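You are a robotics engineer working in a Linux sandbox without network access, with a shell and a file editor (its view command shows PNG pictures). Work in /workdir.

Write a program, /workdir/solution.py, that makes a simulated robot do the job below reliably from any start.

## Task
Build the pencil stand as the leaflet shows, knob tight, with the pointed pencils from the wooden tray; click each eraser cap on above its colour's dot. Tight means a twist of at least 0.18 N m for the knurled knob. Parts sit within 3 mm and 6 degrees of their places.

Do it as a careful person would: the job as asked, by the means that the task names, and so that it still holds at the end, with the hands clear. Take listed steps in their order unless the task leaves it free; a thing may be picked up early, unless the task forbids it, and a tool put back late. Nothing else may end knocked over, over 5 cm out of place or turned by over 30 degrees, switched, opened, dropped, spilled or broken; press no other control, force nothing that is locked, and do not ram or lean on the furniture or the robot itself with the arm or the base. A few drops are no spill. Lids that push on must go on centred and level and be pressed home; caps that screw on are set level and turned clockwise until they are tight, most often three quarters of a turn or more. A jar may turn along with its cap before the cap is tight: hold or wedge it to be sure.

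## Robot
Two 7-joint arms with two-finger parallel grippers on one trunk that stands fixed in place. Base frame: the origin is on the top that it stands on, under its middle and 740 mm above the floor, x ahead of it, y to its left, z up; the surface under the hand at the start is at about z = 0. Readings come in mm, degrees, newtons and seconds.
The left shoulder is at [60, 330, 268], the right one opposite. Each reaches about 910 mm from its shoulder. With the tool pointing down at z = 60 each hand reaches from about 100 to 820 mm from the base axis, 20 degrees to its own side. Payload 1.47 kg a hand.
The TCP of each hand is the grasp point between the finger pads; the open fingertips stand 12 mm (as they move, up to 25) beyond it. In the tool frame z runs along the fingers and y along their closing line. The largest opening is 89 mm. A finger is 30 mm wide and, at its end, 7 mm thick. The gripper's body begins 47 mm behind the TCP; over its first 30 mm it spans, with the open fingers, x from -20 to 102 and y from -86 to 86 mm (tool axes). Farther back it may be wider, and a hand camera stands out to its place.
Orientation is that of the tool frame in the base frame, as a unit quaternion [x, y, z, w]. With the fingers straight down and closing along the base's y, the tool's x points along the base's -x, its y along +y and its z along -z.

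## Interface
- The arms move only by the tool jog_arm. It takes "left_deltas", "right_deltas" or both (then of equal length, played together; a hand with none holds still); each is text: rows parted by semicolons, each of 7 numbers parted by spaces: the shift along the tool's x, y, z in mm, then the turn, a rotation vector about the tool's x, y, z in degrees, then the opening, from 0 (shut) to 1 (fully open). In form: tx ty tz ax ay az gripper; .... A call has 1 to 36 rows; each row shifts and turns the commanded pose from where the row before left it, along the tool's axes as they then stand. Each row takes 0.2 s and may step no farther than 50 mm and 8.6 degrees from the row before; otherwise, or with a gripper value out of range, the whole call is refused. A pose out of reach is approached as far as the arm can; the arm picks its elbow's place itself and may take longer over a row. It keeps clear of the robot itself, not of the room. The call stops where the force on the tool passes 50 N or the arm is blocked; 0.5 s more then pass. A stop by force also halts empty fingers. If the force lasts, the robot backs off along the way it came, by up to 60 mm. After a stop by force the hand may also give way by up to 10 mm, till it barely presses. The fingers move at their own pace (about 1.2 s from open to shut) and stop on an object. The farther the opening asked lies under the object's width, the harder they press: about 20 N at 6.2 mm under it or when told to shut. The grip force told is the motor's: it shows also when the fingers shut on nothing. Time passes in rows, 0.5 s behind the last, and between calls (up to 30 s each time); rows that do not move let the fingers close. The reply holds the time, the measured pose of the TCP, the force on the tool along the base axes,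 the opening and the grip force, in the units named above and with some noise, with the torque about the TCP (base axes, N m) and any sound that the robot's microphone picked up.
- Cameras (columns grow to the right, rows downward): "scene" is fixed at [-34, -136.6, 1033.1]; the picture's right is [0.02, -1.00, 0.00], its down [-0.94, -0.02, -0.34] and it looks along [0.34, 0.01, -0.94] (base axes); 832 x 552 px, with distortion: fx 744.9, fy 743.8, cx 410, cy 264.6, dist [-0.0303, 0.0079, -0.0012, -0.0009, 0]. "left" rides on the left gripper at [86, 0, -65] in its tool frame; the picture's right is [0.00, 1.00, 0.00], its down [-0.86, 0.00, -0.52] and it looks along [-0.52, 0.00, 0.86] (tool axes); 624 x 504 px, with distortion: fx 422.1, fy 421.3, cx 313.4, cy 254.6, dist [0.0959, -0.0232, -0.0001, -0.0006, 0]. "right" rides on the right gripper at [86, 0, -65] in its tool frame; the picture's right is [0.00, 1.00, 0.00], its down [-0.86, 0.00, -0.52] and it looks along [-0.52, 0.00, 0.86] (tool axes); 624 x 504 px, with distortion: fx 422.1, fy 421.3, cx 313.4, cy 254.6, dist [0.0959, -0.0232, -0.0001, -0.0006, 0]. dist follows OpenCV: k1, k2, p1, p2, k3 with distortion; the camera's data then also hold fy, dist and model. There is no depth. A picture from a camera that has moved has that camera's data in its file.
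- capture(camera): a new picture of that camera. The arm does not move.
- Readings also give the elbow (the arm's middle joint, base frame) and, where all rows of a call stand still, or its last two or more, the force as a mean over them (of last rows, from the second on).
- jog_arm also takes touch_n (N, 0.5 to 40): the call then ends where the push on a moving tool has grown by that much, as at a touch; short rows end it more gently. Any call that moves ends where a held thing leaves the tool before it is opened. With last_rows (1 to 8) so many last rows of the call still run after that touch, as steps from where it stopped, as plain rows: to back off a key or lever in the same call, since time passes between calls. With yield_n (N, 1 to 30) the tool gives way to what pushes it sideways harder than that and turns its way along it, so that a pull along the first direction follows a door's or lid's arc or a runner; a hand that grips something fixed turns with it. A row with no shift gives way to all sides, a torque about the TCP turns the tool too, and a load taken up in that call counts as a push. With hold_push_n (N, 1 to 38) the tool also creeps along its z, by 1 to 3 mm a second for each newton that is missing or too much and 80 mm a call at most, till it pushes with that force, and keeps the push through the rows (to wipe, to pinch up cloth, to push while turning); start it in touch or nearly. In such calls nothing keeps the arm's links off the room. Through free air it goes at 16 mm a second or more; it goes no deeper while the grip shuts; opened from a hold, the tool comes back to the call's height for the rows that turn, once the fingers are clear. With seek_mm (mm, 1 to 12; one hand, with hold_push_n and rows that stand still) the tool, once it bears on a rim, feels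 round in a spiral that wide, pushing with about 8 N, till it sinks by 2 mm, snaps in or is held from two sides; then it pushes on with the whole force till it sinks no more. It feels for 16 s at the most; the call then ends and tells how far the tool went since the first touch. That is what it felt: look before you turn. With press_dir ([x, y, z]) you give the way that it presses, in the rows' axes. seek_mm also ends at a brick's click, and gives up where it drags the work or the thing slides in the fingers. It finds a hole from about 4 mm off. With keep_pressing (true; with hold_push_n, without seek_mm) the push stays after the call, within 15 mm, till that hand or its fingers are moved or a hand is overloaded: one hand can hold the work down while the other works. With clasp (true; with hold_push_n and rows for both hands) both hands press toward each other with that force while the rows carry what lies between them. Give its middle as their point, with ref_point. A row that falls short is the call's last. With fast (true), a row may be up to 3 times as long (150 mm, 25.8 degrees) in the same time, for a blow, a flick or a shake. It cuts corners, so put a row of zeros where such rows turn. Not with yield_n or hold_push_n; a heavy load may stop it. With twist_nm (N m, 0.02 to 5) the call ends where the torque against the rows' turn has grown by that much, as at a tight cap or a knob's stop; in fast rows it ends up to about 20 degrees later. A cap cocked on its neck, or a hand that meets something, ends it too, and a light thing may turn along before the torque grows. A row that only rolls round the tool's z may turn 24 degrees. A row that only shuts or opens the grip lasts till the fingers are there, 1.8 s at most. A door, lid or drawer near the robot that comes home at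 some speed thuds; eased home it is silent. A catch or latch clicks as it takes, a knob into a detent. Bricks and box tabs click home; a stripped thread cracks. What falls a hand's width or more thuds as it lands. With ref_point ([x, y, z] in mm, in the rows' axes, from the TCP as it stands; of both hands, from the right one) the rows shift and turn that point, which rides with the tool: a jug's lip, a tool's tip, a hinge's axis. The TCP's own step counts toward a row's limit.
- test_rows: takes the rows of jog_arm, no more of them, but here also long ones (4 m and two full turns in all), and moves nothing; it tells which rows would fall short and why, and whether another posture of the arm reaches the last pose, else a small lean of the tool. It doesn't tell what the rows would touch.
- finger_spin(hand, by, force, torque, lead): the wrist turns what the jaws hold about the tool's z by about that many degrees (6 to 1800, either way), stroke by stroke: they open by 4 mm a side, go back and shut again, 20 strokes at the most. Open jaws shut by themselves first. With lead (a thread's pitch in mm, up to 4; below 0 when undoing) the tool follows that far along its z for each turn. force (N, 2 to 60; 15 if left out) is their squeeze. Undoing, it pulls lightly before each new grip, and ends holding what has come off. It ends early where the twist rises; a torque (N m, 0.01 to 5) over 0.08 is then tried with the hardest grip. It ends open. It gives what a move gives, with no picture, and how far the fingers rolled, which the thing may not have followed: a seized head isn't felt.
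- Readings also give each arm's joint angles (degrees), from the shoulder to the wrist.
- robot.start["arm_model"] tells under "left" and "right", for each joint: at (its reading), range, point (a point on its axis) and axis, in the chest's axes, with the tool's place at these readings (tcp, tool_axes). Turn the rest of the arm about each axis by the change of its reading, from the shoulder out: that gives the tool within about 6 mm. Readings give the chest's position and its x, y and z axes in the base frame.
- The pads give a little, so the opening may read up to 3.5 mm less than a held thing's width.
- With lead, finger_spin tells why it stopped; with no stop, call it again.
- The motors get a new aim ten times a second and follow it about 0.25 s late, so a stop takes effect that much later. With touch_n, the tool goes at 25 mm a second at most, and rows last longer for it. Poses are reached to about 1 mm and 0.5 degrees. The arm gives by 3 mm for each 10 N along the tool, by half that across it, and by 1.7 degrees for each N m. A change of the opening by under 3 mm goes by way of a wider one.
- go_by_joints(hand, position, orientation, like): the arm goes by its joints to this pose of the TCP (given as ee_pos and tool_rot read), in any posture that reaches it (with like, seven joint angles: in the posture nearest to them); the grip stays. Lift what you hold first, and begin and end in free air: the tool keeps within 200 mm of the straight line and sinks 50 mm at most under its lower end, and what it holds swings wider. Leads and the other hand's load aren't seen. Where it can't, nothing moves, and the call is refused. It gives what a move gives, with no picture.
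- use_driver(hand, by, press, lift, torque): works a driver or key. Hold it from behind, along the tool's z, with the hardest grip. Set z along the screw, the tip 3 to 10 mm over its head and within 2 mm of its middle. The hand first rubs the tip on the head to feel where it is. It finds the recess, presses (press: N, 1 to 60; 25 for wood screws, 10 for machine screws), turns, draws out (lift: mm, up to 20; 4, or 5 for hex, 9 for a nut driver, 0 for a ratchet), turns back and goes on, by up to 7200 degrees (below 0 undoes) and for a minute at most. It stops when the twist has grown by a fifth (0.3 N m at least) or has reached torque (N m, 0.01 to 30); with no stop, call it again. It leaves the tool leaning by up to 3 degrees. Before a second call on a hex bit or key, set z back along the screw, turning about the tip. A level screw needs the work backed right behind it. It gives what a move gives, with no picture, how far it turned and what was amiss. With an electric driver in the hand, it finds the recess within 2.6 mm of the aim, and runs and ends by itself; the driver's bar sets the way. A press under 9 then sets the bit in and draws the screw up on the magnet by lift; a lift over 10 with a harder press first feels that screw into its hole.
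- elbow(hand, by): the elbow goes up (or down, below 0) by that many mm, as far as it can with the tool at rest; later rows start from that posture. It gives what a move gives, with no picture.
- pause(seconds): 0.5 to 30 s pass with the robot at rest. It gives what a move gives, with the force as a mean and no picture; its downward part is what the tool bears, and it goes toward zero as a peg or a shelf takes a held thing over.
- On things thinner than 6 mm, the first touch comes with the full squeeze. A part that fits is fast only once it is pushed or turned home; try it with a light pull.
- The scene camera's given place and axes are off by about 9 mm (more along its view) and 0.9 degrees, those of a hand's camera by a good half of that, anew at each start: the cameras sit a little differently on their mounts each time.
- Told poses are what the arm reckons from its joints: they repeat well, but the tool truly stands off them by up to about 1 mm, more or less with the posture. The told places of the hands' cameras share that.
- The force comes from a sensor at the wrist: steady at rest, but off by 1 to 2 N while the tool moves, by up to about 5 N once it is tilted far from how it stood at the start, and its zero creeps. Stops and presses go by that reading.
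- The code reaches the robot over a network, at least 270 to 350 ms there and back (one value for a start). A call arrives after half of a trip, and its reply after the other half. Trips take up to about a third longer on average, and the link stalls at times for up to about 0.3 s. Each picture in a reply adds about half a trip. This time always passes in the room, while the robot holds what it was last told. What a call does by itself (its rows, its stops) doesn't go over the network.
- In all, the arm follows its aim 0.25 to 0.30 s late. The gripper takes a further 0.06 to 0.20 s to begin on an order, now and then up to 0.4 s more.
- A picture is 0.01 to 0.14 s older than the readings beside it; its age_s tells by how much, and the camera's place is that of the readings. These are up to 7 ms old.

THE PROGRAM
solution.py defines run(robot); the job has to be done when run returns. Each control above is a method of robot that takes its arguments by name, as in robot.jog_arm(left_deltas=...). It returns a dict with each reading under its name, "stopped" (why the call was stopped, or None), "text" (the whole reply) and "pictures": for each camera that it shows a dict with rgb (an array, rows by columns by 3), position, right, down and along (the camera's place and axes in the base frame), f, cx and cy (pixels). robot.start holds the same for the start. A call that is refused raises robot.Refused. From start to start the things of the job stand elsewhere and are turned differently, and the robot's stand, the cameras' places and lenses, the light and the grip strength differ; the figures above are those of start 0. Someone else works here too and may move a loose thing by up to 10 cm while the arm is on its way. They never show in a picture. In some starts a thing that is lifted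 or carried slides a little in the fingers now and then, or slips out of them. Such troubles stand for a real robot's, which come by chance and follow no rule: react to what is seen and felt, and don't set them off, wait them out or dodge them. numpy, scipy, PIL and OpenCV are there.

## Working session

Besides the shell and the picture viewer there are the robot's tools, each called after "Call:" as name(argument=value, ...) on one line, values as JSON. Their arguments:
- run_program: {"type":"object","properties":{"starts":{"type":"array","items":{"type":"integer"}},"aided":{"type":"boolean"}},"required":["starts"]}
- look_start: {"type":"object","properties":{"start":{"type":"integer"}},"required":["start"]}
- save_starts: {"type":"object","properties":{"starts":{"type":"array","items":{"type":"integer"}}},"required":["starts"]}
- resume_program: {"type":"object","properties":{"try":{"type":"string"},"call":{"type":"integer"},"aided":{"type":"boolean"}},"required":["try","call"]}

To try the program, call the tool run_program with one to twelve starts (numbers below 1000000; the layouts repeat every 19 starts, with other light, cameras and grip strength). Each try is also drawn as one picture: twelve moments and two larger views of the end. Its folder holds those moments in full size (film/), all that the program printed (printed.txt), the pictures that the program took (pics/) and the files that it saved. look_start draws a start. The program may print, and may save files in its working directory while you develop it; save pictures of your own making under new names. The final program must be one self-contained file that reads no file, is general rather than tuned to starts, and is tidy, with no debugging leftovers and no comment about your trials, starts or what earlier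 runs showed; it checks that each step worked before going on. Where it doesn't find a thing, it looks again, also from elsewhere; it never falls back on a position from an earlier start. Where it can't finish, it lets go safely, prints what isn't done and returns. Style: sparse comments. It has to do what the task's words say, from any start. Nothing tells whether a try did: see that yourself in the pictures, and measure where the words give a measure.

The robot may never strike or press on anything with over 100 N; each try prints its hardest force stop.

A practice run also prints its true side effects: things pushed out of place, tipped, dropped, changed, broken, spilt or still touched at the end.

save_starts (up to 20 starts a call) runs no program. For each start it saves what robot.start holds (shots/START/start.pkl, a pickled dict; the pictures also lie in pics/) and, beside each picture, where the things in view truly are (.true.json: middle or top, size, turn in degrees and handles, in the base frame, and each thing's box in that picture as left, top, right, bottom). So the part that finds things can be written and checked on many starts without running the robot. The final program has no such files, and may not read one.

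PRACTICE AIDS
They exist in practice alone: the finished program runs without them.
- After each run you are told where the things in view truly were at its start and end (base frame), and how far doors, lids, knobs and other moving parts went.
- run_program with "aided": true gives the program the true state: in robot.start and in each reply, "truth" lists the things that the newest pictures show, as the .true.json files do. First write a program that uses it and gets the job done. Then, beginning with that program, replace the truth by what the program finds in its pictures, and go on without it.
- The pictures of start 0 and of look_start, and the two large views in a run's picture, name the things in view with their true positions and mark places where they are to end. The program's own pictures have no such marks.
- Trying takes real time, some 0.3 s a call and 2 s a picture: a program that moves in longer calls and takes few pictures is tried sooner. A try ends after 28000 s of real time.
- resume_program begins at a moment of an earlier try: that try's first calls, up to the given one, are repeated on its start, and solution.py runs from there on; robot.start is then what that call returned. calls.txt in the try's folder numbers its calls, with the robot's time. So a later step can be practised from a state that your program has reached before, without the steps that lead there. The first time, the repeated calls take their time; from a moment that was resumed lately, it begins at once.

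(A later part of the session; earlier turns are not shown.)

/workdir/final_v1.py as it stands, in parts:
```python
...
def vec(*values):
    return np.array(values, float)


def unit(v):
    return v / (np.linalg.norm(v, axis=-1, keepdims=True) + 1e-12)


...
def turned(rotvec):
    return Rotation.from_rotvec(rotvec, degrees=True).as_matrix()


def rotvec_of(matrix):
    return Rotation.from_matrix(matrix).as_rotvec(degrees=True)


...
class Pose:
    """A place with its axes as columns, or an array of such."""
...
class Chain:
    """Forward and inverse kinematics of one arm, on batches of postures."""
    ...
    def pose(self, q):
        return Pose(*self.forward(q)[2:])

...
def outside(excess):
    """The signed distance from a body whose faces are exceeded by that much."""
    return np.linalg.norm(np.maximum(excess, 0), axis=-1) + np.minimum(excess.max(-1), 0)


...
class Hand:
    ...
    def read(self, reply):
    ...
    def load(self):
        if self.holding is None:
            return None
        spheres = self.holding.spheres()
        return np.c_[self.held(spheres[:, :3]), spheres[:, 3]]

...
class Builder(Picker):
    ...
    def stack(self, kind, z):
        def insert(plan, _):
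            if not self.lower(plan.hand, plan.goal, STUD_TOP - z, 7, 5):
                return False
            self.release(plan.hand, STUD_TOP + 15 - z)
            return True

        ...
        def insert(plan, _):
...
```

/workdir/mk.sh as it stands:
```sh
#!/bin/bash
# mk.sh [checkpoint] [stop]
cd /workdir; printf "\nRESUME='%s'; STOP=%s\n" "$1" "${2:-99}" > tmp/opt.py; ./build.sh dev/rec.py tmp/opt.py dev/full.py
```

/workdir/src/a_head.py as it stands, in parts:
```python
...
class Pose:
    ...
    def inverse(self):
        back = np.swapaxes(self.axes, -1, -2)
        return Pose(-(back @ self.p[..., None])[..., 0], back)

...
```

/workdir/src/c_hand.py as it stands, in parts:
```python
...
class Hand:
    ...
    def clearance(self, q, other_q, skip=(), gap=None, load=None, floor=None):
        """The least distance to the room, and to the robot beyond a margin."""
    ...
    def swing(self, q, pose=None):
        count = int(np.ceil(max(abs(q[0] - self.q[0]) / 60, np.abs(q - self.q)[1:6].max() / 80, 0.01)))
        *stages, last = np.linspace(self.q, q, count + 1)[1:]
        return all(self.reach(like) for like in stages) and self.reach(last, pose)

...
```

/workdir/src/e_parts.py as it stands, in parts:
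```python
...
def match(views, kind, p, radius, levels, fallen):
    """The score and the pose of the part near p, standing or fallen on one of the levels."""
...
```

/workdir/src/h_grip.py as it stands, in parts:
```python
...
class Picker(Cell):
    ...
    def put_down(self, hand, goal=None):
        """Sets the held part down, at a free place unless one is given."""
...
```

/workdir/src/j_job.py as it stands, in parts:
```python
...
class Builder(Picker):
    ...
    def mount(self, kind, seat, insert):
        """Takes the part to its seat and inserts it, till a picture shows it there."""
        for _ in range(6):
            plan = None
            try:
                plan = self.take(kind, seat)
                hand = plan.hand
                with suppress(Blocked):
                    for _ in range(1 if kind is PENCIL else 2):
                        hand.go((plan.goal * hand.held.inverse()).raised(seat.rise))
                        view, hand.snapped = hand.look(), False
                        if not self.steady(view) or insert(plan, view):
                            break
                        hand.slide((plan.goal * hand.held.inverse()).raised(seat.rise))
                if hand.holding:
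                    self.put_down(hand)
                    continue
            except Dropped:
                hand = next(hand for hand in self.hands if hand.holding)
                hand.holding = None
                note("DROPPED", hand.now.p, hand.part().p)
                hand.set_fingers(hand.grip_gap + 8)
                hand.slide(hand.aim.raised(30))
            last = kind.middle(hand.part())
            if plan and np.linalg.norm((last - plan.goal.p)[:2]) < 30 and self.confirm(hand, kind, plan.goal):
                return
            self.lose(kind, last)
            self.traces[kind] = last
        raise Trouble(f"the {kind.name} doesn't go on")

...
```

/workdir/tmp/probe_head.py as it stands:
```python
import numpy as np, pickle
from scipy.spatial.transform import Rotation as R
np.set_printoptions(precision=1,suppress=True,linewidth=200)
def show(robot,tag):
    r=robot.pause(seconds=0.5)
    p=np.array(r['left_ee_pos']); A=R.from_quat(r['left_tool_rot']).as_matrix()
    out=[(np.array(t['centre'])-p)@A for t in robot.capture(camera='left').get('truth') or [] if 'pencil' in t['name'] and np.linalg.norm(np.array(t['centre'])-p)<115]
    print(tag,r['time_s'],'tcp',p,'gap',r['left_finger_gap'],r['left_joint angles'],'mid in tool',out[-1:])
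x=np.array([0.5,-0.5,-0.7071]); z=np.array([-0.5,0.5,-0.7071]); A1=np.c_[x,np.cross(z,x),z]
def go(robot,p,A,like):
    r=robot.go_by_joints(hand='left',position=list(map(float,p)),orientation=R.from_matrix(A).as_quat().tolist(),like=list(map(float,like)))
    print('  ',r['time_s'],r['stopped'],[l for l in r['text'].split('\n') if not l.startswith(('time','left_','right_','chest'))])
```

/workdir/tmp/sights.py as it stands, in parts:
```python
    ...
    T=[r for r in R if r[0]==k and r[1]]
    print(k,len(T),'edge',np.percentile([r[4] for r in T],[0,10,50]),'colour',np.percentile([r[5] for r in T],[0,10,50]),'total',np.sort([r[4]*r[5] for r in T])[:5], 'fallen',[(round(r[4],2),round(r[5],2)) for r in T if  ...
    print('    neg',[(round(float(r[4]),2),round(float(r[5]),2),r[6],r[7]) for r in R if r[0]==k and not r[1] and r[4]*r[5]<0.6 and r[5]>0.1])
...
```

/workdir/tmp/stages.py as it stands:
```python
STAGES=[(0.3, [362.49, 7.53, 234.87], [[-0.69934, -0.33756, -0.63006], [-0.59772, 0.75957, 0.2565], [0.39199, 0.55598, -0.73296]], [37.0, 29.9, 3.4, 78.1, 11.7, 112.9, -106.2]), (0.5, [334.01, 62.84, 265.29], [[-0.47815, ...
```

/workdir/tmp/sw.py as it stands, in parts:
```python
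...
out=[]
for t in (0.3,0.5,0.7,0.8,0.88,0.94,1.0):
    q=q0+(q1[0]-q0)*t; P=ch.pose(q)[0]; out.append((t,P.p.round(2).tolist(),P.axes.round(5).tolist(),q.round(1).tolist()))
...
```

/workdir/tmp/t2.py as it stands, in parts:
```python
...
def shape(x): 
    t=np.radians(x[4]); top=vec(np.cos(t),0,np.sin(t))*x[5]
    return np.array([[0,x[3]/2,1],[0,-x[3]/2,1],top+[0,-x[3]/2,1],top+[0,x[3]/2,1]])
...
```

Call:
resume_program(try="028_start106", call=341, aided=true)

```text
start 106: the program ran to its end; ended at 843 s after 32 calls; force stops 0; side effects: ps pencil2 is still touched; picture: runs/036_start106/film.png
truly, at the start (base frame, mm): socket disc middle [217.0, 369.0, 14.0], turned -9.0 degrees; brass spacer middle [466.0, 614.0, 13.0], turned 3.0 degrees; guide disc middle [62.0, 539.0, 13.0], turned -82.0 degrees; top collar middle [595.0, 447.0, 10.0], turned 132.0 degrees; pointed pencil middle [335.0, 46.0, 35.0], turned 170.0 degrees; pointed pencil middle [331.0, 14.0, 35.0], turned -10.0 degrees; pointed pencil middle [319.0, -49.0, 35.0], turned 170.0 degrees; pointed pencil middle [312.0, -80.0, 35.0], turned 170.0 degrees; pointed pencil middle [303.0, -143.0, 34.0], turned -10.0 degrees; pointed pencil middle [293.0, -174.0, 35.0], turned 170.0 degrees; knurled knob middle [551.0, 533.0, 13.0], turned 98.0 degrees; small sign middle [408.0, 172.0, 20.0], turned 170.0 degrees; eraser cap middle [490.0, 414.0, 13.0], turned 79.0 degrees; eraser cap middle [466.0, 547.0, 13.0], turned -173.0 degrees; eraser cap middle [307.0, 452.0, 13.0], turned 56.0 degrees; eraser cap middle [309.0, 501.0, 13.0], turned -34.0 degrees
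truly, at the end (base frame, mm): socket disc middle [270.0, 205.0, 28.0], turned -90.0 degrees; guide disc middle [270.0, 205.0, 81.0], turned 150.0 degrees; top collar middle [270.0, 205.0, 104.0], turned -2.0 degrees; pointed pencil middle [270.0, 251.0, 113.0], turned 150.0 degrees; pointed pencil middle [307.0, 228.0, 113.0], turned 150.0 degrees; pointed pencil middle [237.0, 219.0, 202.0], turned 136.0 degrees; pointed pencil middle [312.0, -80.0, 35.0], turned 140.0 degrees; pointed pencil middle [303.0, -143.0, 34.0], turned -10.0 degrees; pointed pencil middle [293.0, -174.0, 35.0], turned 134.0 degrees; knurled knob middle [270.0, 205.0, 126.0], turned 13.0 degrees; small sign middle [270.0, 205.0, 150.0], turned 90.0 degrees; eraser cap middle [490.0, 414.0, 13.0], turned 79.0 degrees; eraser cap middle [466.0, 547.0, 13.0], turned -173.0 degrees; eraser cap middle [307.0, 452.0, 13.0], turned 56.0 degrees; eraser cap middle [309.0, 501.0, 13.0], turned -34.0 degrees; eraser cap middle [384.0, 271.0, 13.0], turned 99.0 degrees
   785.8 None []
70 787.3 tcp [246.1 212.1 369.5] gap 6.8 [30.2, -12.4, 7.4, 109.9, -5.4, 127.0, -9.4] mid in tool [array([54. ,  0.5, 83.9])]
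   789.1 None []
   793.4 None []
back 794.8 tcp [395.6 -64.6 176.3] gap 6.8 [34.6, 47.9, 8.1, 59.9, 17.2, 111.1, -147.8] mid in tool [array([55.5,  0.9, 83.7])]
   799.6 None []
45 801.0 tcp [246.1 212.1 344.8] gap 6.8 [30.7, -12.8, 6.9, 114.3, -5.0, 122.9, -9.2] mid in tool [array([56.5,  0.8, 81.8])]
   802.8 None []
   807.1 None []
back 808.4 tcp [395.4 -64.7 176.5] gap 6.8 [34.8, 48.0, 7.9, 59.7, 17.0, 111.1, -147.8] mid in tool [array([56.2,  1.7, 81.7])]
   813.3 None []
25 814.8 tcp [246.1 212.1 324.2] gap 6.8 [33.0, -12.6, 4.8, 117.5, -5.0, 119.7, -8.3] mid in tool [array([56.5,  1.5, 82.4])]
   816.6 None []
   821.0 None []
back 822.4 tcp [395.3 -64.6 176.7] gap 6.8 [34.4, 48.0, 8.6, 59.8, 17.0, 111.1, -147.4] mid in tool [array([56.9,  1. , 81.8])]
   827.3 None []
12 828.7 tcp [246.4 212.1 311.7] gap 6.8 [34.3, -12.4, 3.8, 119.4, -5.1, 117.6, -7.7] mid in tool [array([58.2,  1.6, 81.4])]
   830.5 None []
   835.0 None []
back 836.3 tcp [395.3 -64.6 176.7] gap 6.8 [34.7, 47.9, 8.1, 59.9, 17.0, 111.1, -147.5] mid in tool [array([58. ,  1.8, 81. ])]
   841.2 None []
0 842.5 tcp [246.3 212.4 299.7] gap 6.8 [34.3, -12.3, 3.6, 121.2, -4.9, 115.6, -7.6] mid in tool [array([60.9,  1.8, 77.2])]
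```

```bash
cd /workdir && cp final_v1.py solution.py; ls runs/036_start106/film | head -30; cat > tmp/sw2.py <<'E'
import pickle,numpy as np,sys
sys.path.insert(0,'/workdir')
from final_v1 import *
np.set_printoptions(precision=1,suppress=True,linewidth=200)
st=pickle.load(open('/workdir/shots/11/start.pkl','rb'))
ch=Chain(st,'left')
mid=vec(54.9,0.5,83.6); ax=unit(vec(1,0,1))
def clear(Ps):
    best=(1e9,)
    for t,P in enumerate(Ps):
        pts=np.linspace(P(mid+95*ax),P(mid-95*ax),96)
        knob=outside(np.stack([np.hypot(*(pts[:,:2]-vec(270,205)).T)-15.6,pts[:,2]-130],-1)).min()-3.8
        sign=outside(np.abs(pts-vec(270,205,156))-vec(2.2,18.8,13)).min()-3.8
        best=min(best,(round(min(knob,sign),1),t,round(knob),round(sign),tuple(pts[0].round())))
    return best
q0=np.array([34.7, 47.9, 8.1, 59.9, 17.0, 111.1, -147.5])
for name,q1 in (('0',[34.3, -12.3, 3.6, 121.2, -4.9, 115.6, -7.6]),('45',[30.7, -12.8, 6.9, 114.3, -5.0, 122.9, -9.2]),('70',[30.2, -12.4, 7.4, 109.9, -5.4, 127.0, -9.4])):
    q1=np.array(q1); T=np.linspace(0,1,101)
    print(name,'joint',clear([ch.pose(q0+(q1-q0)*t)[0] for t in T]))
    a,b=ch.pose(q0)[0],ch.pose(q1)[0]; rv=rotvec_of(a.axes.T@b.axes)
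    print(name,'cart ',clear([Pose(a.p+(b.p-a.p)*t,a.axes@turned(rv*t)) for t in T]))
    for lead in (0.03,0.06,0.1,0.2,-0.06,-0.1,-0.2,-0.4):
        print(name,'q7 lead',lead,clear([ch.pose(q0+(q1-q0)*np.clip(np.r_[[t]*6,t+lead],0,1))[0] for t in np.linspace(-0.2,1.4,161)]))
E
python3 tmp/sw2.py | sed 's/np.float64//g'
```

```text
00_778s.png
01_778s.png
02_778s.png
03_821s.png
04_821s.png
05_821s.png
06_821s.png
07_821s.png
08_821s.png
09_843s.png
10_843s.png
11_843s.png
0 joint ((19.3), 97, 19, 31, ((231.0), (209.0), (107.0)))
0 cart  ((17.8), 96, 18, 30, ((232.0), (203.0), (102.0)))
0 q7 lead 0.03 ((13.9), 115, 14, 26, ((236.0), (203.0), (106.0)))
0 q7 lead 0.06 ((8.7), 114, 9, 22, ((242.0), (203.0), (106.0)))
0 q7 lead 0.1 ((6.8), 111, 7, 17, ((246.0), (192.0), (105.0)))
0 q7 lead 0.2 ((6.8), 111, 7, 17, ((246.0), (192.0), (105.0)))
0 q7 lead -0.06 ((23.7), 126, 24, 32, ((232.0), (226.0), (107.0)))
0 q7 lead -0.1 ((23.7), 130, 24, 32, ((232.0), (226.0), (107.0)))
0 q7 lead -0.2 ((23.7), 140, 24, 32, ((232.0), (226.0), (107.0)))
0 q7 lead -0.4 ((23.7), 160, 24, 32, ((232.0), (226.0), (107.0)))
45 joint ((28.3), 97, 28, 33, ((230.0), (208.0), (151.0)))
45 cart  ((24.1), 96, 24, 32, ((231.0), (203.0), (145.0)))
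45 q7 lead 0.03 ((23.5), 115, 23, 28, ((235.0), (203.0), (149.0)))
45 q7 lead 0.06 ((19.0), 114, 19, 23, ((241.0), (203.0), (148.0)))
45 q7 lead 0.1 ((16.4), 110, 17, 16, ((247.0), (188.0), (146.0)))
45 q7 lead 0.2 ((13.8), 107, 19, 14, ((252.0), (176.0), (143.0)))
45 q7 lead -0.06 ((31.8), 126, 32, 33, ((231.0), (226.0), (152.0)))
45 q7 lead -0.1 ((31.8), 130, 32, 33, ((231.0), (226.0), (152.0)))
45 q7 lead -0.2 ((31.8), 140, 32, 33, ((231.0), (226.0), (152.0)))
45 q7 lead -0.4 ((31.8), 160, 32, 33, ((231.0), (226.0), (152.0)))
70 joint ((32.6), 100, 51, 33, ((232.0), (227.0), (177.0)))
70 cart  ((31.9), 97, 43, 32, ((232.0), (210.0), (171.0)))
70 q7 lead 0.03 ((27.1), 117, 44, 27, ((237.0), (216.0), (174.0)))
70 q7 lead 0.06 ((22.0), 114, 40, 22, ((242.0), (204.0), (172.0)))
70 q7 lead 0.1 ((15.5), 110, 36, 16, ((248.0), (189.0), (168.0)))
70 q7 lead 0.2 ((13.1), 108, 35, 13, ((252.0), (181.0), (166.0)))
70 q7 lead -0.06 ((32.6), 126, 51, 33, ((232.0), (227.0), (177.0)))
70 q7 lead -0.1 ((32.6), 130, 51, 33, ((232.0), (227.0), (177.0)))
70 q7 lead -0.2 ((32.6), 140, 51, 33, ((232.0), (227.0), (177.0)))
70 q7 lead -0.4 ((32.6), 160, 51, 33, ((232.0), (227.0), (177.0)))
```

```bash
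cd /workdir && cat runs/*/log.txt 2>/dev/null | grep REFUSED | sed -E 's/\{.*\}//; s/[0-9.-]+/N/g' | sort | uniq -c | sort -rn | head; ls *.md notes* 2>/dev/null; python3 - <<'E'
import pickle,glob,re,numpy as np
# like vs reached posture, and duration vs joint travel
rows=[]
for d in sorted(glob.glob('/workdir/runs/027*'))[:4]:
    f=open(d+'/rec.pkl','rb'); st=pickle.load(f); prev={s:(np.array(st[s+'_joint angles']),np.array(st[s+'_ee_pos'])) for s in('left','right')}; t=0
    while True:
        try: n,r=pickle.load(f)
        except EOFError: break
        if isinstance(r,str) or 'left_ee_pos' not in r: t=r['time_s'] if not isinstance(r,str) else t; continue
        for s in prev:
            q,p=np.array(r[s+'_joint angles']),np.array(r[s+'_ee_pos'])
            if n=='go_by_joints' and np.abs(q-prev[s][0]).max()>3: rows.append(np.r_[r['time_s']-t,np.abs(q-prev[s][0]),np.linalg.norm(p-prev[s][1])])
            prev[s]=q,p
        t=r['time_s']
rows=np.array(rows); np.save('/workdir/tmp/dur.npy',rows); print(rows.shape)
np.set_printoptions(precision=1,suppress=True,linewidth=200)
print(rows[np.random.default_rng(0).choice(len(rows),25)])
E
```

```text
     21 REFUSED go_by_joints left  it found no way there; nothing moved
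      8 REFUSED go_by_joints right  it found no way there; nothing movedTraceback (most recent call last):
  File "<stdin>", line 9, in <module>
KeyError: 'time_s'
```

```bash
cd /workdir && python3 - <<'E'
import pickle,glob,re,numpy as np
rows=[]
for d in sorted(glob.glob('/workdir/runs/027*'))[:4]:
    f=open(d+'/rec.pkl','rb'); st=pickle.load(f); prev={s:(np.array(st[s+'_joint angles']),np.array(st[s+'_ee_pos'])) for s in('left','right')}; t=0; last=None
    while True:
        try: n,r=pickle.load(f)
        except EOFError: break
        if isinstance(r,str) or 'left_ee_pos' not in r: last=None; continue
        for s in prev:
            q,p=np.array(r[s+'_joint angles']),np.array(r[s+'_ee_pos'])
            if n=='go_by_joints' and last=='go_by_joints' and np.abs(q-prev[s][0]).max()>3: rows.append(np.r_[r['time_s']-t,np.abs(q-prev[s][0]),np.linalg.norm(p-prev[s][1])])
            prev[s]=q,p
        t=r['time_s']; last=n
rows=np.array(rows); np.save('/workdir/tmp/dur.npy',rows); print(rows.shape)
np.set_printoptions(precision=1,suppress=True,linewidth=200)
k=np.random.default_rng(0).choice(len(rows),40,replace=False); R=rows[k]; print(np.c_[R,R[:,1:8].max(1)/(R[:,0]-0.9)][np.argsort(R[:,0])])
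E
```

```text
(261, 9)
[[  1.4   3.5   6.9   8.1   8.    1.3   0.2   4.7  71.6  16.2]
 [  1.5   0.1   1.6   1.6  16.8   4.   14.   12.6 125.4  28. ]
 [  1.5  10.5  17.3   3.3  10.8   0.1   4.9   6.   87.8  28.8]
 [  1.8  18.4  32.4   0.3  22.    0.8  12.4  35.5 170.6  39.4]
 [  1.8  34.8   4.7   2.4   5.    7.4   2.3  10.3 156.3  38.7]
 [  1.8  29.6  11.7   2.9  11.   15.4   1.8  36.8  78.5  40.9]
 [  1.9  31.    3.4   0.1   1.5   3.4   5.3  40.8 176.2  40.8]
 [  1.9  39.6   7.    0.5   3.8   2.2   1.9   6.2 238.9  39.6]
 [  1.9  44.7   3.4   2.2   8.8   0.    0.5   1.6 320.7  44.7]
 [  1.9   9.4   3.1   4.4   0.7   3.    5.   40.8 117.7  40.8]
 [  1.9  11.9  42.3   1.7  42.4   7.   10.1   6.1 222.5  42.4]
 [  2.   49.9   3.3   5.4   8.8  12.    2.7  39.8 233.6  45.4]
 [  2.   48.    4.2   1.2  10.6   0.1   6.   14.  330.4  43.6]
 [  2.1  50.8  12.4   5.   16.    8.1  21.9  30.9 460.8  42.3]
 [  2.1  48.3  12.7   0.6  10.7   2.7   2.3   5.2 207.4  40.3]
 [  2.1  41.5   6.4   2.2  19.5   2.5  14.7  44.3 312.5  36.9]
 [  2.1  53.7   5.1  17.6   6.4   7.8   4.7  54.2 220.1  45.2]
 [  2.1  24.   13.2   0.1   8.5   7.1   7.7  55.5  83.3  46.2]
 [  2.1  46.3   4.4  10.4  10.4   6.1   7.6  32.2 227.9  38.6]
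 [  2.2  55.5  10.2   1.1   6.8   0.7   1.4   4.2 382.4  42.7]
 [  2.2  54.    8.3   1.3   0.    1.9   8.5  27.9 396.   41.5]
 [  2.3  51.    7.5   1.    5.5   0.2  12.8  43.6 384.   36.4]
 [  2.3  59.3   7.7   2.8   5.9   1.8   1.2  50.8 424.5  42.4]
 [  2.4   3.8  24.6   1.5  23.4   0.6  11.2  11.7 166.   16.4]
 [  2.5  39.    4.1   0.9   0.4   8.7   7.4  69.3 210.1  43.3]
 [  2.5  18.5   3.1   2.9   5.7  20.3   9.6  71.1 242.8  44.4]
 [  2.6  31.6  11.    0.2   1.8   0.9  11.8  27.  341.7  18.6]
 [  2.6  11.7  25.3   3.9  29.7   7.7  51.5  79.9  95.5  47. ]
 [  2.6  28.5  38.9   2.8   1.1  10.7  32.8  35.5 248.7  22.9]
 [  2.6   3.3   6.8   0.9   2.7   8.7   6.7  77.8  85.9  45.8]
 [  2.6  38.    6.9  14.1  11.6  11.3  34.4  25.2 219.1  22.4]
 [  2.7  41.8   1.5   3.4   7.9   3.4   0.4   6.1 316.6  23.2]
 [  2.7  42.7   9.9   2.9  20.5   0.   20.7   0.6 316.5  23.7]
 [  2.7  45.5   3.3   1.3   8.6   0.6   0.1   1.2 290.2  25.3]
 [  2.7   7.1  32.9   5.4  37.9  26.8   1.1  72.9 210.   40.5]
 [  2.9  59.1   7.1   3.    5.3   1.7   1.1  51.1 422.   29.5]
 [  3.   21.9  22.5   2.2  32.5  10.6  13.7  94.4 244.4  45. ]
 [  3.2  45.4  17.4   8.3   9.4   8.    1.2  20.2 425.6  19.7]
 [  4.1  30.9  37.1   3.5  30.9  19.3  39.1 155.5 317.7  48.6]
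 [  4.2   0.1  15.4   3.5  17.5  15.7  16.9 156.9  56.6  47.5]]
```

```bash
cd /workdir && python3 - <<'E'
import cv2,glob,numpy as np
a=cv2.imread(sorted(glob.glob('/workdir/runs/035_start106/pics/*scene.png'))[1]); print(a.shape)
f=cv2.imread('/workdir/runs/036_start106/film/00_778s.png'); print(f.shape)
f=cv2.resize(f,(int(f.shape[1]*552/f.shape[0]),552))
cv2.imwrite('/workdir/tmp/a.png',np.hstack([a,f]))
E
```

```text
(552, 832, 3)
(400, 640, 3)
```

View /workdir/tmp/a.png

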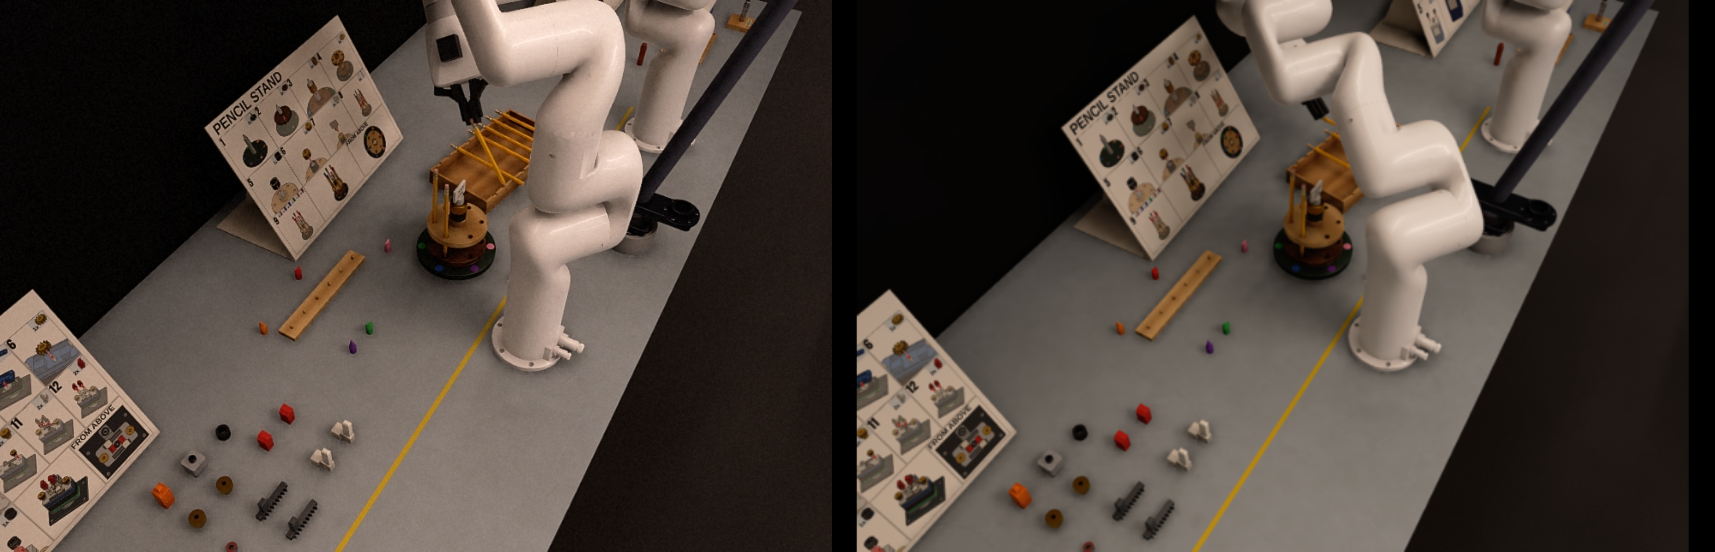

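```bash
cd /workdir && python3 - <<'E'
import pickle,numpy as np,sys
sys.path.insert(0,'/workdir')
from final_v1 import *
st=pickle.load(open('/workdir/shots/11/start.pkl','rb'))
ch=Chain(st,'left'); q0=np.array([36.4, 47.9, 4.9, 59.6, 18.9, 111.7, -148.7]); P=ch.pose(q0)[0]
print(st['left_joint angles'],st['right_ee_pos'],st['left_ee_pos'])
s=open('/workdir/tmp/probe_head.py').read()+'''
def run(robot):
    r=robot.go_by_joints(hand='right',position=[300,-450,350],orientation=robot.start['right_tool_rot']); print(r['time_s'])
    go(robot,%r,np.array(%r),%r)
    go(robot,(246.4,212.4,299.7),A1,[38.3,-12.2,0,121.2,-5.2,115.8,-7])
    pickle.dump(robot.start,open('start.pkl','wb'))
'''%(P.p.round(2).tolist(),P.axes.round(5).tolist(),q0.tolist())
open('/workdir/solution.py','w').write(s)
E
```

```text
[-47.8, -31.7, 16.1, 123.8, 8.5, 86.9, 145.5] [462.0, 42.3, 264.8] [351.3, 467.6, 355.4]
```

Call:
run_program(starts=[106])

```text
start 106: the program ran to its end; ended at 13 s after 3 calls; force stops 0; side effects: none; picture: runs/037_start106/film.png
truly, at the start (base frame, mm): socket disc middle [217.0, 369.0, 14.0], turned -9.0 degrees; brass spacer middle [466.0, 614.0, 13.0], turned 3.0 degrees; guide disc middle [62.0, 539.0, 13.0], turned -82.0 degrees; top collar middle [595.0, 447.0, 10.0], turned 132.0 degrees; pointed pencil middle [335.0, 46.0, 35.0], turned 170.0 degrees; pointed pencil middle [331.0, 14.0, 35.0], turned -10.0 degrees; pointed pencil middle [319.0, -49.0, 35.0], turned 170.0 degrees; pointed pencil middle [312.0, -80.0, 35.0], turned 170.0 degrees; pointed pencil middle [303.0, -143.0, 34.0], turned -10.0 degrees; pointed pencil middle [293.0, -174.0, 35.0], turned 170.0 degrees; knurled knob middle [551.0, 533.0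, 13.0], turned 98.0 degrees; small sign middle [408.0, 172.0, 20.0], turned 170.0 degrees; eraser cap middle [490.0, 414.0, 13.0], turned 79.0 degrees; eraser cap middle [466.0, 547.0, 13.0], turned -173.0 degrees; eraser cap middle [307.0, 452.0, 13.0], turned 56.0 degrees; eraser cap middle [309.0, 501.0, 13.0], turned -34.0 degrees
truly, at the end (base frame, mm): socket disc middle [217.0, 369.0, 14.0], turned -9.0 degrees; brass spacer middle [466.0, 614.0, 13.0], turned 3.0 degrees; guide disc middle [62.0, 539.0, 13.0], turned -82.0 degrees; top collar middle [595.0, 447.0, 10.0], turned 132.0 degrees; pointed pencil middle [335.0, 46.0, 35.0], turned 170.0 degrees; pointed pencil middle [331.0, 14.0, 35.0], turned -10.0 degrees; pointed pencil middle [319.0, -49.0, 35.0], turned 170.0 degrees; pointed pencil middle [312.0, -80.0, 35.0], turned 170.0 degrees; pointed pencil middle [303.0, -143.0, 34.0], turned -10.0 degrees; pointed pencil middle [293.0, -174.0, 35.0], turned 170.0 degrees; knurled knob middle [551.0, 533.0, 13.0], turned 98.0 degrees; small sign middle [408.0, 172.0, 20.0], turned 170.0 degrees; eraser cap middle [490.0, 414.0, 13.0], turned 79.0 degrees; eraser cap middle [466.0, 547.0, 13.0], turned -173.0 degrees; eraser cap middle [307.0, 452.0, 13.0], turned 56.0 degrees; eraser cap middle [309.0, 501.0, 13.0], turned -34.0 degrees
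2.6
   9.4 None []
   13.2 None []
```

```bash
cd /workdir && cp final_v1.py solution.py; ls runs/037_start106/film; md5sum runs/037_start106/film/* | cut -c1-8 | tr '\n' ' '
```

```text
00_0s.png
01_0s.png
02_0s.png
03_9s.png
04_9s.png
05_9s.png
06_9s.png
07_9s.png
08_9s.png
09_13s.png
10_13s.png
11_13s.png
e7400a09 e7400a09 e7400a09 504b3220 504b3220 504b3220 504b3220 504b3220 504b3220 47a60548 47a60548 47a60548 
```

```bash
cd /workdir && cat > tmp/dur.py <<'E'
import pickle,glob,re,numpy as np
rows=[]
for d in sorted(glob.glob('/workdir/runs/027*')):
    likes={}
    for l in open(d+'/log.txt'):
        m=re.match(r'(\d+) \d+s \S+ [lr] \[[^\]]*\] (\[[^\]]*\]) ->',l)
        if m: likes[int(m[1])]=np.array(eval(m[2]))
    f=open(d+'/rec.pkl','rb'); st=pickle.load(f); prev={s:(np.array(st[s+'_joint angles']),np.array(st[s+'_ee_pos'])) for s in('left','right')}; t=0; last=None; k=0
    while True:
        try: n,r=pickle.load(f)
        except EOFError: break
        if not isinstance(r,str): k+=1
        if isinstance(r,str) or 'left_ee_pos' not in r: last=None; continue
        for s in prev:
            q,p=np.array(r[s+'_joint angles']),np.array(r[s+'_ee_pos'])
            if n=='go_by_joints' and last=='go_by_joints' and np.abs(q-prev[s][0]).max()>3 and k in likes:
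                rows.append(np.r_[r['time_s']-t-np.abs(q-prev[s][0]).max()/50,r[s+'_gripper_force']>5,r[s+'_finger_gap'],np.abs(q-likes[k]).max(),prev[s][0],q])
            prev[s]=q,p
        t=r['time_s']; last=n
rows=np.array(rows); np.save('/workdir/tmp/dur.npy',rows); print(rows.shape)
E
python3 tmp/dur.py; python3 - <<'E'
import numpy as np
R=np.load('/workdir/tmp/dur.npy'); np.set_printoptions(precision=1,suppress=True,linewidth=200)
print(np.histogram(R[:,0],np.arange(0.6,3.1,0.1))[0])
for name,m in (('empty',R[:,1]==0),('held',R[:,1]==1),('pencil',(R[:,1]==1)&(abs(R[:,2]-7)<1.5))): print(name,m.sum(),np.percentile(R[m,0],[10,50,75,90,97]))
for lo,hi in ((0,.7),(.7,1),(1,1.5),(1.5,2),(2,3),(3,5),(5,10),(10,400)):
    m=(R[:,3]>=lo)&(R[:,3]<hi)
    if m.any(): print('off like',lo,hi,m.sum(),np.percentile(R[m,0],[10,50,90]))
E
```

```text
(781, 18)
[  0   0   0  34 255 188  92  18   2   2   3  29  88  58   8   0   3   0   0   1   0   0   0   0]
empty 531 [1.  1.2 1.8 1.9 2. ]
held 250 [1.  1.1 1.2 1.8 1.9]
pencil 92 [1.  1.1 1.2 1.3 1.7]
off like 0 0.7 139 [1.  1.1 1.8]
off like 0.7 1 97 [1.  1.1 1.9]
off like 1 1.5 127 [1.  1.1 1.9]
off like 1.5 2 66 [1.  1.1 1.9]
off like 2 3 106 [1.  1.1 1.9]
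off like 3 5 190 [1.  1.2 1.9]
off like 5 10 35 [1.  1.1 2. ]
off like 10 400 21 [1.  1.3 2. ]
```

```bash
cd /workdir && cat tmp/probe_head.py tmp/stages.py > solution.py; cat >> solution.py <<'E'
def run(robot):
    global print
    s=robot.pause(seconds=0.5); p0=s['left_ee_pos']; A0=R.from_quat(s['left_tool_rot']).as_matrix(); q0=s['left_joint angles']
    Q=[38.3,-12.2,0,121.2,-5.2,115.8,-7]
    def back():
        go(robot,(246.4,212.4,399.7),A1,Q); go(robot,p0,A0,q0)
    for t,p,A,q in STAGES[3::-1]:
        go(robot,p,np.array(A),q); go(robot,(246.4,212.4,299.7),A1,Q); show(robot,'split %s'%t); back()
    for dx in (-40,-30,-20,-10,0):
        go(robot,(246.4+dx,212.4,299.7),A1,Q); show(robot,'dx %d'%dx); back()
E
sed -i "s/^    print('  ',r\['time_s'\].*$/    assert not r['stopped']/" solution.py
```

```text
(no output)
```

Call:
resume_program(try="028_start106", call=341, aided=true)

```text
start 106: the program ran to its end; ended at 894 s after 50 calls; force stops 0; side effects: ps pencil2 is still touched; picture: runs/038_start106/film.png
truly, at the start (base frame, mm): socket disc middle [217.0, 369.0, 14.0], turned -9.0 degrees; brass spacer middle [466.0, 614.0, 13.0], turned 3.0 degrees; guide disc middle [62.0, 539.0, 13.0], turned -82.0 degrees; top collar middle [595.0, 447.0, 10.0], turned 132.0 degrees; pointed pencil middle [335.0, 46.0, 35.0], turned 170.0 degrees; pointed pencil middle [331.0, 14.0, 35.0], turned -10.0 degrees; pointed pencil middle [319.0, -49.0, 35.0], turned 170.0 degrees; pointed pencil middle [312.0, -80.0, 35.0], turned 170.0 degrees; pointed pencil middle [303.0, -143.0, 34.0], turned -10.0 degrees; pointed pencil middle [293.0, -174.0, 35.0], turned 170.0 degrees; knurled knob middle [551.0, 533.0, 13.0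], turned 98.0 degrees; small sign middle [408.0, 172.0, 20.0], turned 170.0 degrees; eraser cap middle [490.0, 414.0, 13.0], turned 79.0 degrees; eraser cap middle [466.0, 547.0, 13.0], turned -173.0 degrees; eraser cap middle [307.0, 452.0, 13.0], turned 56.0 degrees; eraser cap middle [309.0, 501.0, 13.0], turned -34.0 degrees
truly, at the end (base frame, mm): socket disc middle [270.0, 205.0, 28.0], turned -90.0 degrees; guide disc middle [270.0, 205.0, 81.0], turned 150.0 degrees; top collar middle [270.0, 205.0, 104.0], turned -2.0 degrees; pointed pencil middle [270.0, 251.0, 113.0], turned 150.0 degrees; pointed pencil middle [307.0, 228.0, 113.0], turned 150.0 degrees; pointed pencil middle [299.0, -45.0, 161.0], turned 131.0 degrees; pointed pencil middle [312.0, -80.0, 35.0], turned 140.0 degrees; pointed pencil middle [303.0, -143.0, 34.0], turned -10.0 degrees; pointed pencil middle [293.0, -174.0, 35.0], turned 134.0 degrees; knurled knob middle [270.0, 205.0, 126.0], turned 13.0 degrees; small sign middle [270.0, 205.0, 150.0], turned 90.0 degrees; eraser cap middle [490.0, 414.0, 13.0], turned 79.0 degrees; eraser cap middle [466.0, 547.0, 13.0], turned -173.0 degrees; eraser cap middle [307.0, 452.0, 13.0], turned 56.0 degrees; eraser cap middle [309.0, 501.0, 13.0], turned -34.0 degrees; eraser cap middle [384.0, 271.0, 13.0], turned 99.0 degrees
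split 0.8 788.2 tcp [246.2 212.5 299.9] gap 6.8 [34.9, -12.2, 3.2, 121.2, -5.1, 115.7, -7.8] mid in tool [array([54.4,  0.3, 84.1])]
split 0.7 801.0 tcp [247.  212.2 299.8] gap 6.8 [36.1, -12.1, 2.0, 121.1, -5.1, 115.7, -7.5] mid in tool [array([54.6,  0.8, 83.6])]
split 0.5 813.6 tcp [246.5 212.2 299.6] gap 6.8 [34.0, -12.2, 4.1, 121.1, -5.0, 115.7, -7.7] mid in tool [array([54.1,  0.9, 84. ])]
split 0.3 826.2 tcp [246.1 212.4 299.9] gap 6.8 [33.7, -12.3, 4.2, 121.2, -4.8, 115.7, -7.9] mid in tool [array([54.7,  0.8, 83.7])]
dx -40 838.1 tcp [206.6 212.6 299.8] gap 6.8 [38.5, -18.4, 3.1, 126.7, -2.1, 116.4, -4.2] mid in tool [array([55. ,  1.8, 84.6])]
dx -30 850.6 tcp [216.6 212.5 299.6] gap 6.8 [35.7, -16.9, 4.6, 125.4, -2.6, 116.1, -5.7] mid in tool [array([55.1,  1. , 84.4])]
dx -20 862.9 tcp [226.3 212.5 299.3] gap 6.8 [39.3, -15.2, 0.7, 124.0, -3.7, 116.1, -5.4] mid in tool [array([55.3,  1.1, 83.8])]
dx -10 875.0 tcp [236.1 212.2 299.8] gap 6.8 [35.5, -13.9, 3.4, 122.7, -4.2, 115.8, -7.0] mid in tool [array([55.6,  1.6, 84. ])]
dx 0 887.1 tcp [247.  211.9 300.1] gap 6.8 [34.3, -12.2, 3.7, 121.1, -5.0, 115.7, -7.8] mid in tool [array([58.9,  1.5, 81.2])]
```

```bash
cd /workdir && cp final_v1.py solution.py; awk '$1>=538 && $1<=625 {printf "%s %s %s; ",$1,$2,substr($4,1,3)}' runs/028_start106/calls.txt; echo; python3 - <<'E'
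import glob,json,os,re
d='/workdir/runs/028_start106'
ps=sorted(glob.glob(d+'/pics/*.json'),key=lambda f:int(os.path.basename(f).split('_')[0]))
for p in ps[84:98]:
    j=json.load(open(p)); print(os.path.basename(p),[round(v) for v in j['position']],[round(v,2) for v in j['along']])
E
```

```text
538 1124.2 pau; 539 1124.5 cap; 540 1129.2 go_; 541 1130.5 pau; 542 1130.9 cap; 543 1132.2 jog; 544 1133.2 jog; 545 1135.3 jog; 546 1136.6 jog; 547 1137.9 go_; 548 1142.4 go_; 549 1147.3 jog; 550 1149.0 jog; 551 1150.4 jog; 552 1153.2 jog; 553 1155.7 go_; 554 1157.0 pau; 555 1157.3 cap; 556 1160.4 jog; 557 1162.9 go_; 558 1164.2 pau; 559 1164.6 cap; 560 1166.0 jog; 561 1168.1 jog; 562 1170.0 jog; 563 1171.4 jog; 564 1172.8 pau; 565 1173.1 cap; 566 1177.8 go_; 567 1179.2 pau; 568 1179.5 cap; 569 1180.8 jog; 570 1181.9 jog; 571 1185.9 jog; 572 1187.8 jog; 573 1189.1 jog; 574 1190.5 pau; 575 1190.9 cap; 576 1193.1 go_; 577 1194.5 pau; 578 1194.9 cap; 579 1197.5 go_; 580 1198.9 pau; 581 1199.2 cap; 582 1203.5 go_; 583 1206.7 jog; 584 1208.0 pau; 585 1208.3 cap; 586 1211.4 go_; 587 1212.7 pau; 588 1213.0 cap; 589 1216.1 jog; 590 1222.5 go_; 591 1223.9 pau; 592 1224.3 cap; 593 1225.8 jog; 594 1227.9 jog; 595 1229.7 jog; 596 1231.2 jog; 597 1232.6 pau; 598 1233.0 cap; 599 1236.3 go_; 600 1238.5 go_; 601 1239.6 go_; 602 1240.9 pau; 603 1241.3 cap; 604 1242.6 jog; 605 1243.7 jog; 606 1247.1 jog; 607 1248.2 jog; 608 1256.3 jog; 609 1257.7 jog; 610 1258.8 jog; 611 1266.9 jog; 612 1268.3 jog; 613 1269.4 jog; 614 1277.4 jog; 615 1279.0 jog; 616 1280.0 jog; 617 1288.2 jog; 618 1289.6 jog; 619 1290.6 jog; 620 1298.8 jog; 621 1302.8 jog; 622 1304.3 jog; 623 1305.6 jog; 624 1307.0 pau; 625 1307.4 cap; 
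546_left.json [322, 137, 286] [-0.69, 0.68, -0.24]
578_left.json [286, -104, 287] [0.12, 0.21, -0.97]
582_left.json [399, -64, 221] [-0.24, 0.04, -0.97]
589_left.json [399, -64, 221] [-0.23, 0.05, -0.97]
592_left.json [322, 136, 285] [-0.68, 0.69, -0.24]
605_left.json [285, -103, 287] [0.12, 0.21, -0.97]
609_left.json [398, -62, 221] [-0.24, 0.04, -0.97]
615_left.json [398, -63, 224] [-0.23, 0.04, -0.97]
618_left.json [322, 136, 285] [-0.69, 0.69, -0.24]
626_left.json [323, 137, 253] [-0.69, 0.69, -0.24]
629_left.json [349, 294, 342] [-0.61, -0.35, -0.71]
632_left.json [197, 357, 341] [0.18, -0.68, -0.71]
636_left.json [288, 80, 423] [0.04, -0.36, -0.93]
639_left.json [336, -90, 287] [-0.12, -0.21, -0.97]
```

```bash
cd /workdir && sed -i 's/for t in (0.3,0.5,0.7,0.8,0.88,0.94,1.0)/for t in (0.05,0.1,0.2,0.3,0.5,0.7)/' tmp/sw.py && python3 tmp/sw.py >/dev/null; cat tmp/probe_head.py tmp/stages.py > solution.py; cat >> solution.py <<'E'
def run(robot):
    s=robot.pause(seconds=0.5); p0=s['left_ee_pos']; A0=R.from_quat(s['left_tool_rot']).as_matrix(); q0=s['left_joint angles']
    Q=[38.3,-12.2,0,121.2,-5.2,115.8,-7]; S={t:(p,np.array(A),q) for t,p,A,q in STAGES}
    for t,dx in ((0.7,7),(0.7,14),(0.5,7),(0.5,14),(0.3,7),(0.2,0),(0.1,0),(0.3,14),(0.05,0)):
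        go(robot,*S[t]); go(robot,(246.4+dx,212.4,299.7),A1,Q); show(robot,'split %s dx %d'%(t,dx))
        go(robot,(246.4,212.4,399.7),A1,Q); go(robot,p0,A0,q0)
E
sed -i "s/^    print('  ',r\['time_s'\].*$/    assert not r['stopped']/" solution.py
```

```text
(no output)
```

Call:
resume_program(try="028_start106", call=341, aided=true)

```text
start 106: the program ran to its end; ended at 896 s after 55 calls; force stops 0; side effects: ps pencil2 is still touched; picture: runs/039_start106/film.png
truly, at the start (base frame, mm): socket disc middle [217.0, 369.0, 14.0], turned -9.0 degrees; brass spacer middle [466.0, 614.0, 13.0], turned 3.0 degrees; guide disc middle [62.0, 539.0, 13.0], turned -82.0 degrees; top collar middle [595.0, 447.0, 10.0], turned 132.0 degrees; pointed pencil middle [335.0, 46.0, 35.0], turned 170.0 degrees; pointed pencil middle [331.0, 14.0, 35.0], turned -10.0 degrees; pointed pencil middle [319.0, -49.0, 35.0], turned 170.0 degrees; pointed pencil middle [312.0, -80.0, 35.0], turned 170.0 degrees; pointed pencil middle [303.0, -143.0, 34.0], turned -10.0 degrees; pointed pencil middle [293.0, -174.0, 35.0], turned 170.0 degrees; knurled knob middle [551.0, 533.0, 13.0], turned 98.0 degrees; small sign middle [408.0, 172.0, 20.0], turned 170.0 degrees; eraser cap middle [490.0, 414.0, 13.0], turned 79.0 degrees; eraser cap middle [466.0, 547.0, 13.0], turned -173.0 degrees; eraser cap middle [307.0, 452.0, 13.0], turned 56.0 degrees; eraser cap middle [309.0, 501.0, 13.0], turned -34.0 degrees
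truly, at the end (base frame, mm): socket disc middle [270.0, 205.0, 28.0], turned -90.0 degrees; guide disc middle [270.0, 205.0, 81.0], turned 150.0 degrees; top collar middle [270.0, 205.0, 104.0], turned -2.0 degrees; pointed pencil middle [270.0, 251.0, 113.0], turned 150.0 degrees; pointed pencil middle [307.0, 228.0, 113.0], turned 150.0 degrees; pointed pencil middle [300.0, -45.0, 172.0], turned 158.0 degrees; pointed pencil middle [312.0, -80.0, 35.0], turned 140.0 degrees; pointed pencil middle [303.0, -143.0, 34.0], turned -10.0 degrees; pointed pencil middle [293.0, -174.0, 35.0], turned 134.0 degrees; knurled knob middle [270.0, 205.0, 126.0], turned 13.0 degrees; small sign middle [270.0, 205.0, 150.0], turned 90.0 degrees; eraser cap middle [490.0, 414.0, 13.0], turned 79.0 degrees; eraser cap middle [466.0, 547.0, 13.0], turned -173.0 degrees; eraser cap middle [307.0, 452.0, 13.0], turned 56.0 degrees; eraser cap middle [309.0, 501.0, 13.0], turned -34.0 degrees; eraser cap middle [384.0, 271.0, 13.0], turned 99.0 degrees
split 0.7 dx 7 787.9 tcp [253.2 212.5 299.8] gap 6.8 [38.3, -11.2, -0.5, 120.2, -5.7, 115.7, -7.6] mid in tool [array([54.4,  0.4, 84. ])]
split 0.7 dx 14 800.6 tcp [260.7 212.5 299.3] gap 6.8 [36.0, -10.1, 1.1, 119.2, -6.1, 115.5, -8.6] mid in tool [array([54.8,  0. , 84.2])]
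split 0.5 dx 7 813.2 tcp [253.8 212.3 299.6] gap 6.8 [35.1, -11.1, 2.4, 120.1, -5.5, 115.6, -8.1] mid in tool [array([54.3,  1.3, 83.7])]
split 0.5 dx 14 825.8 tcp [260.6 212.3 299.5] gap 6.8 [33.7, -10.0, 3.2, 119.1, -5.9, 115.6, -8.7] mid in tool [array([55.1,  1.4, 84.2])]
split 0.3 dx 7 838.4 tcp [253.1 212.  299.9] gap 6.8 [32.7, -11.3, 4.7, 120.2, -5.3, 115.5, -8.5] mid in tool [array([54.3,  0.6, 84. ])]
split 0.2 dx 0 851.2 tcp [246.4 212.3 299.5] gap 6.8 [33.5, -12.2, 4.4, 121.2, -4.8, 115.7, -7.8] mid in tool [array([55.1,  1. , 84.2])]
split 0.1 dx 0 864.2 tcp [246.3 212.1 299.6] gap 6.8 [35.1, -12.1, 2.9, 121.1, -5.0, 115.8, -7.6] mid in tool [array([55.3,  0.8, 84.2])]
split 0.3 dx 14 876.9 tcp [260.  211.9 299.7] gap 7.2 [33.4, -10.2, 3.4, 119.1, -5.7, 115.5, -8.8] mid in tool [array([65.2,  8. , 71.6])]
split 0.05 dx 0 890.0 tcp [246.2 212.6 299.6] gap 6.8 [33.9, -12.3, 4.2, 121.3, -5.1, 115.6, -7.8] mid in tool [array([65.8,  1.7, 72.2])]
```

```bash
cd /workdir && cp -r src tmp/src_v1 && python3 - <<'E'
def sub(f,a,b):
    s=open(f).read(); assert s.count(a)==1,(f,a,s.count(a)); open(f,'w').write(s.replace(a,b))
sub('src/c_hand.py','''        count = int(np.ceil(max(abs(q[0] - self.q[0]) / 60, np.abs(q - self.q)[1:6].max() / 80, 0.01)))
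''','''        """A long move strays from the even way, so it goes in stages, the shorter the nearer it comes to things."""
        clear = self.clearance(np.linspace(self.q, q, 20), self.other.q, load=self.load()).min()
        longest = np.minimum((60, 80, 80, 80, 80, 80, 360), 55 + 1.5 * max(clear, 0))
        count = int((np.abs(q - self.q) / longest).max()) + 1
''')
sub('src/j_job.py','''        for _ in range(6):
            plan = None
''','''        for failures in range(6):
            plan = None
''')
sub('src/j_job.py','''                if hand.holding:
                    self.put_down(hand)
                    continue
''','''                if hand.holding:
                    if failures:
                        hand.setbacks.append(plan.goal * hand.held.inverse())
                    self.put_down(hand)
                    continue
''')
E
./mk.sh "" 99; python3 -m py_compile solution.py && echo ok; cat sm.py | head -40
```

```text
ok
# sm.py run-glob : one line of events for each run
import sys,glob,re
for d in sorted(glob.glob('/workdir/runs/'+sys.argv[1]),key=lambda d:(d.split('/')[-1][:3],int(d.split('start')[-1]))):
    try: L=open(d+'/log.txt').read().split('\n')
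    except OSError: print(d,'no log'); continue
    out=[]; step=None; ev=[]; n={}
    def flush():
        extra=[f'{k}x{v}' for k,v in n.items() if v>{'lowered':1,'sunk':2,'gripped':1,'check':1,'inspect':1,'survey':0 if step!='0' else 99,'top':1 if int(step)<14 else 1}[k]]
        if ev or extra: out.append(f'[{step}: '+' '.join(ev+extra)+']')
    for l in L:
        m=re.match(r'STEP (\d+)',l)
        if m:
            if step is not None: flush()
            step=m[1]; ev=[]; n={}; continue
        for k,w in (('lowered','# lowered'),('sunk','# sunk'),('gripped','# gripped'),('check','# check'),('inspect','# sight .* 1 0'),('survey','view \\d+ survey'),('top','# top')):
            if re.search(w,l): n[k]=n.get(k,0)+1
        if 'SLIP' in l and ('purple' in l or 'pink' in l or 'pencil' in l and 'tilt 90' in l): continue
        for w in ('DROPPED','PUT DOWN','REFUSED','SLIP','meet','thud','crack','blocked','passed 50','short','Trouble:','Blocked:'):
            if w in l and not l.startswith(('  File','    ')): ev.append(w.replace(' ','_'))
        if re.search('# plan.*(Clearing|Notch|None)',l): ev.append('relay')
    if step is not None: flush()
    last=[l for l in L if l.strip()][-1]
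    t=[m[1] for l in L for m in [re.match(r'\d+ (\d+)s',l)] if m][-1:]
    print(d.split('/')[-1],t,' '.join(out),'=>',last[:90] if last.startswith(('FINISHED','Trouble','Blocked','__')) or 'Error' in last or 'Trouble' in last else 'CUT at %s'%step)
```

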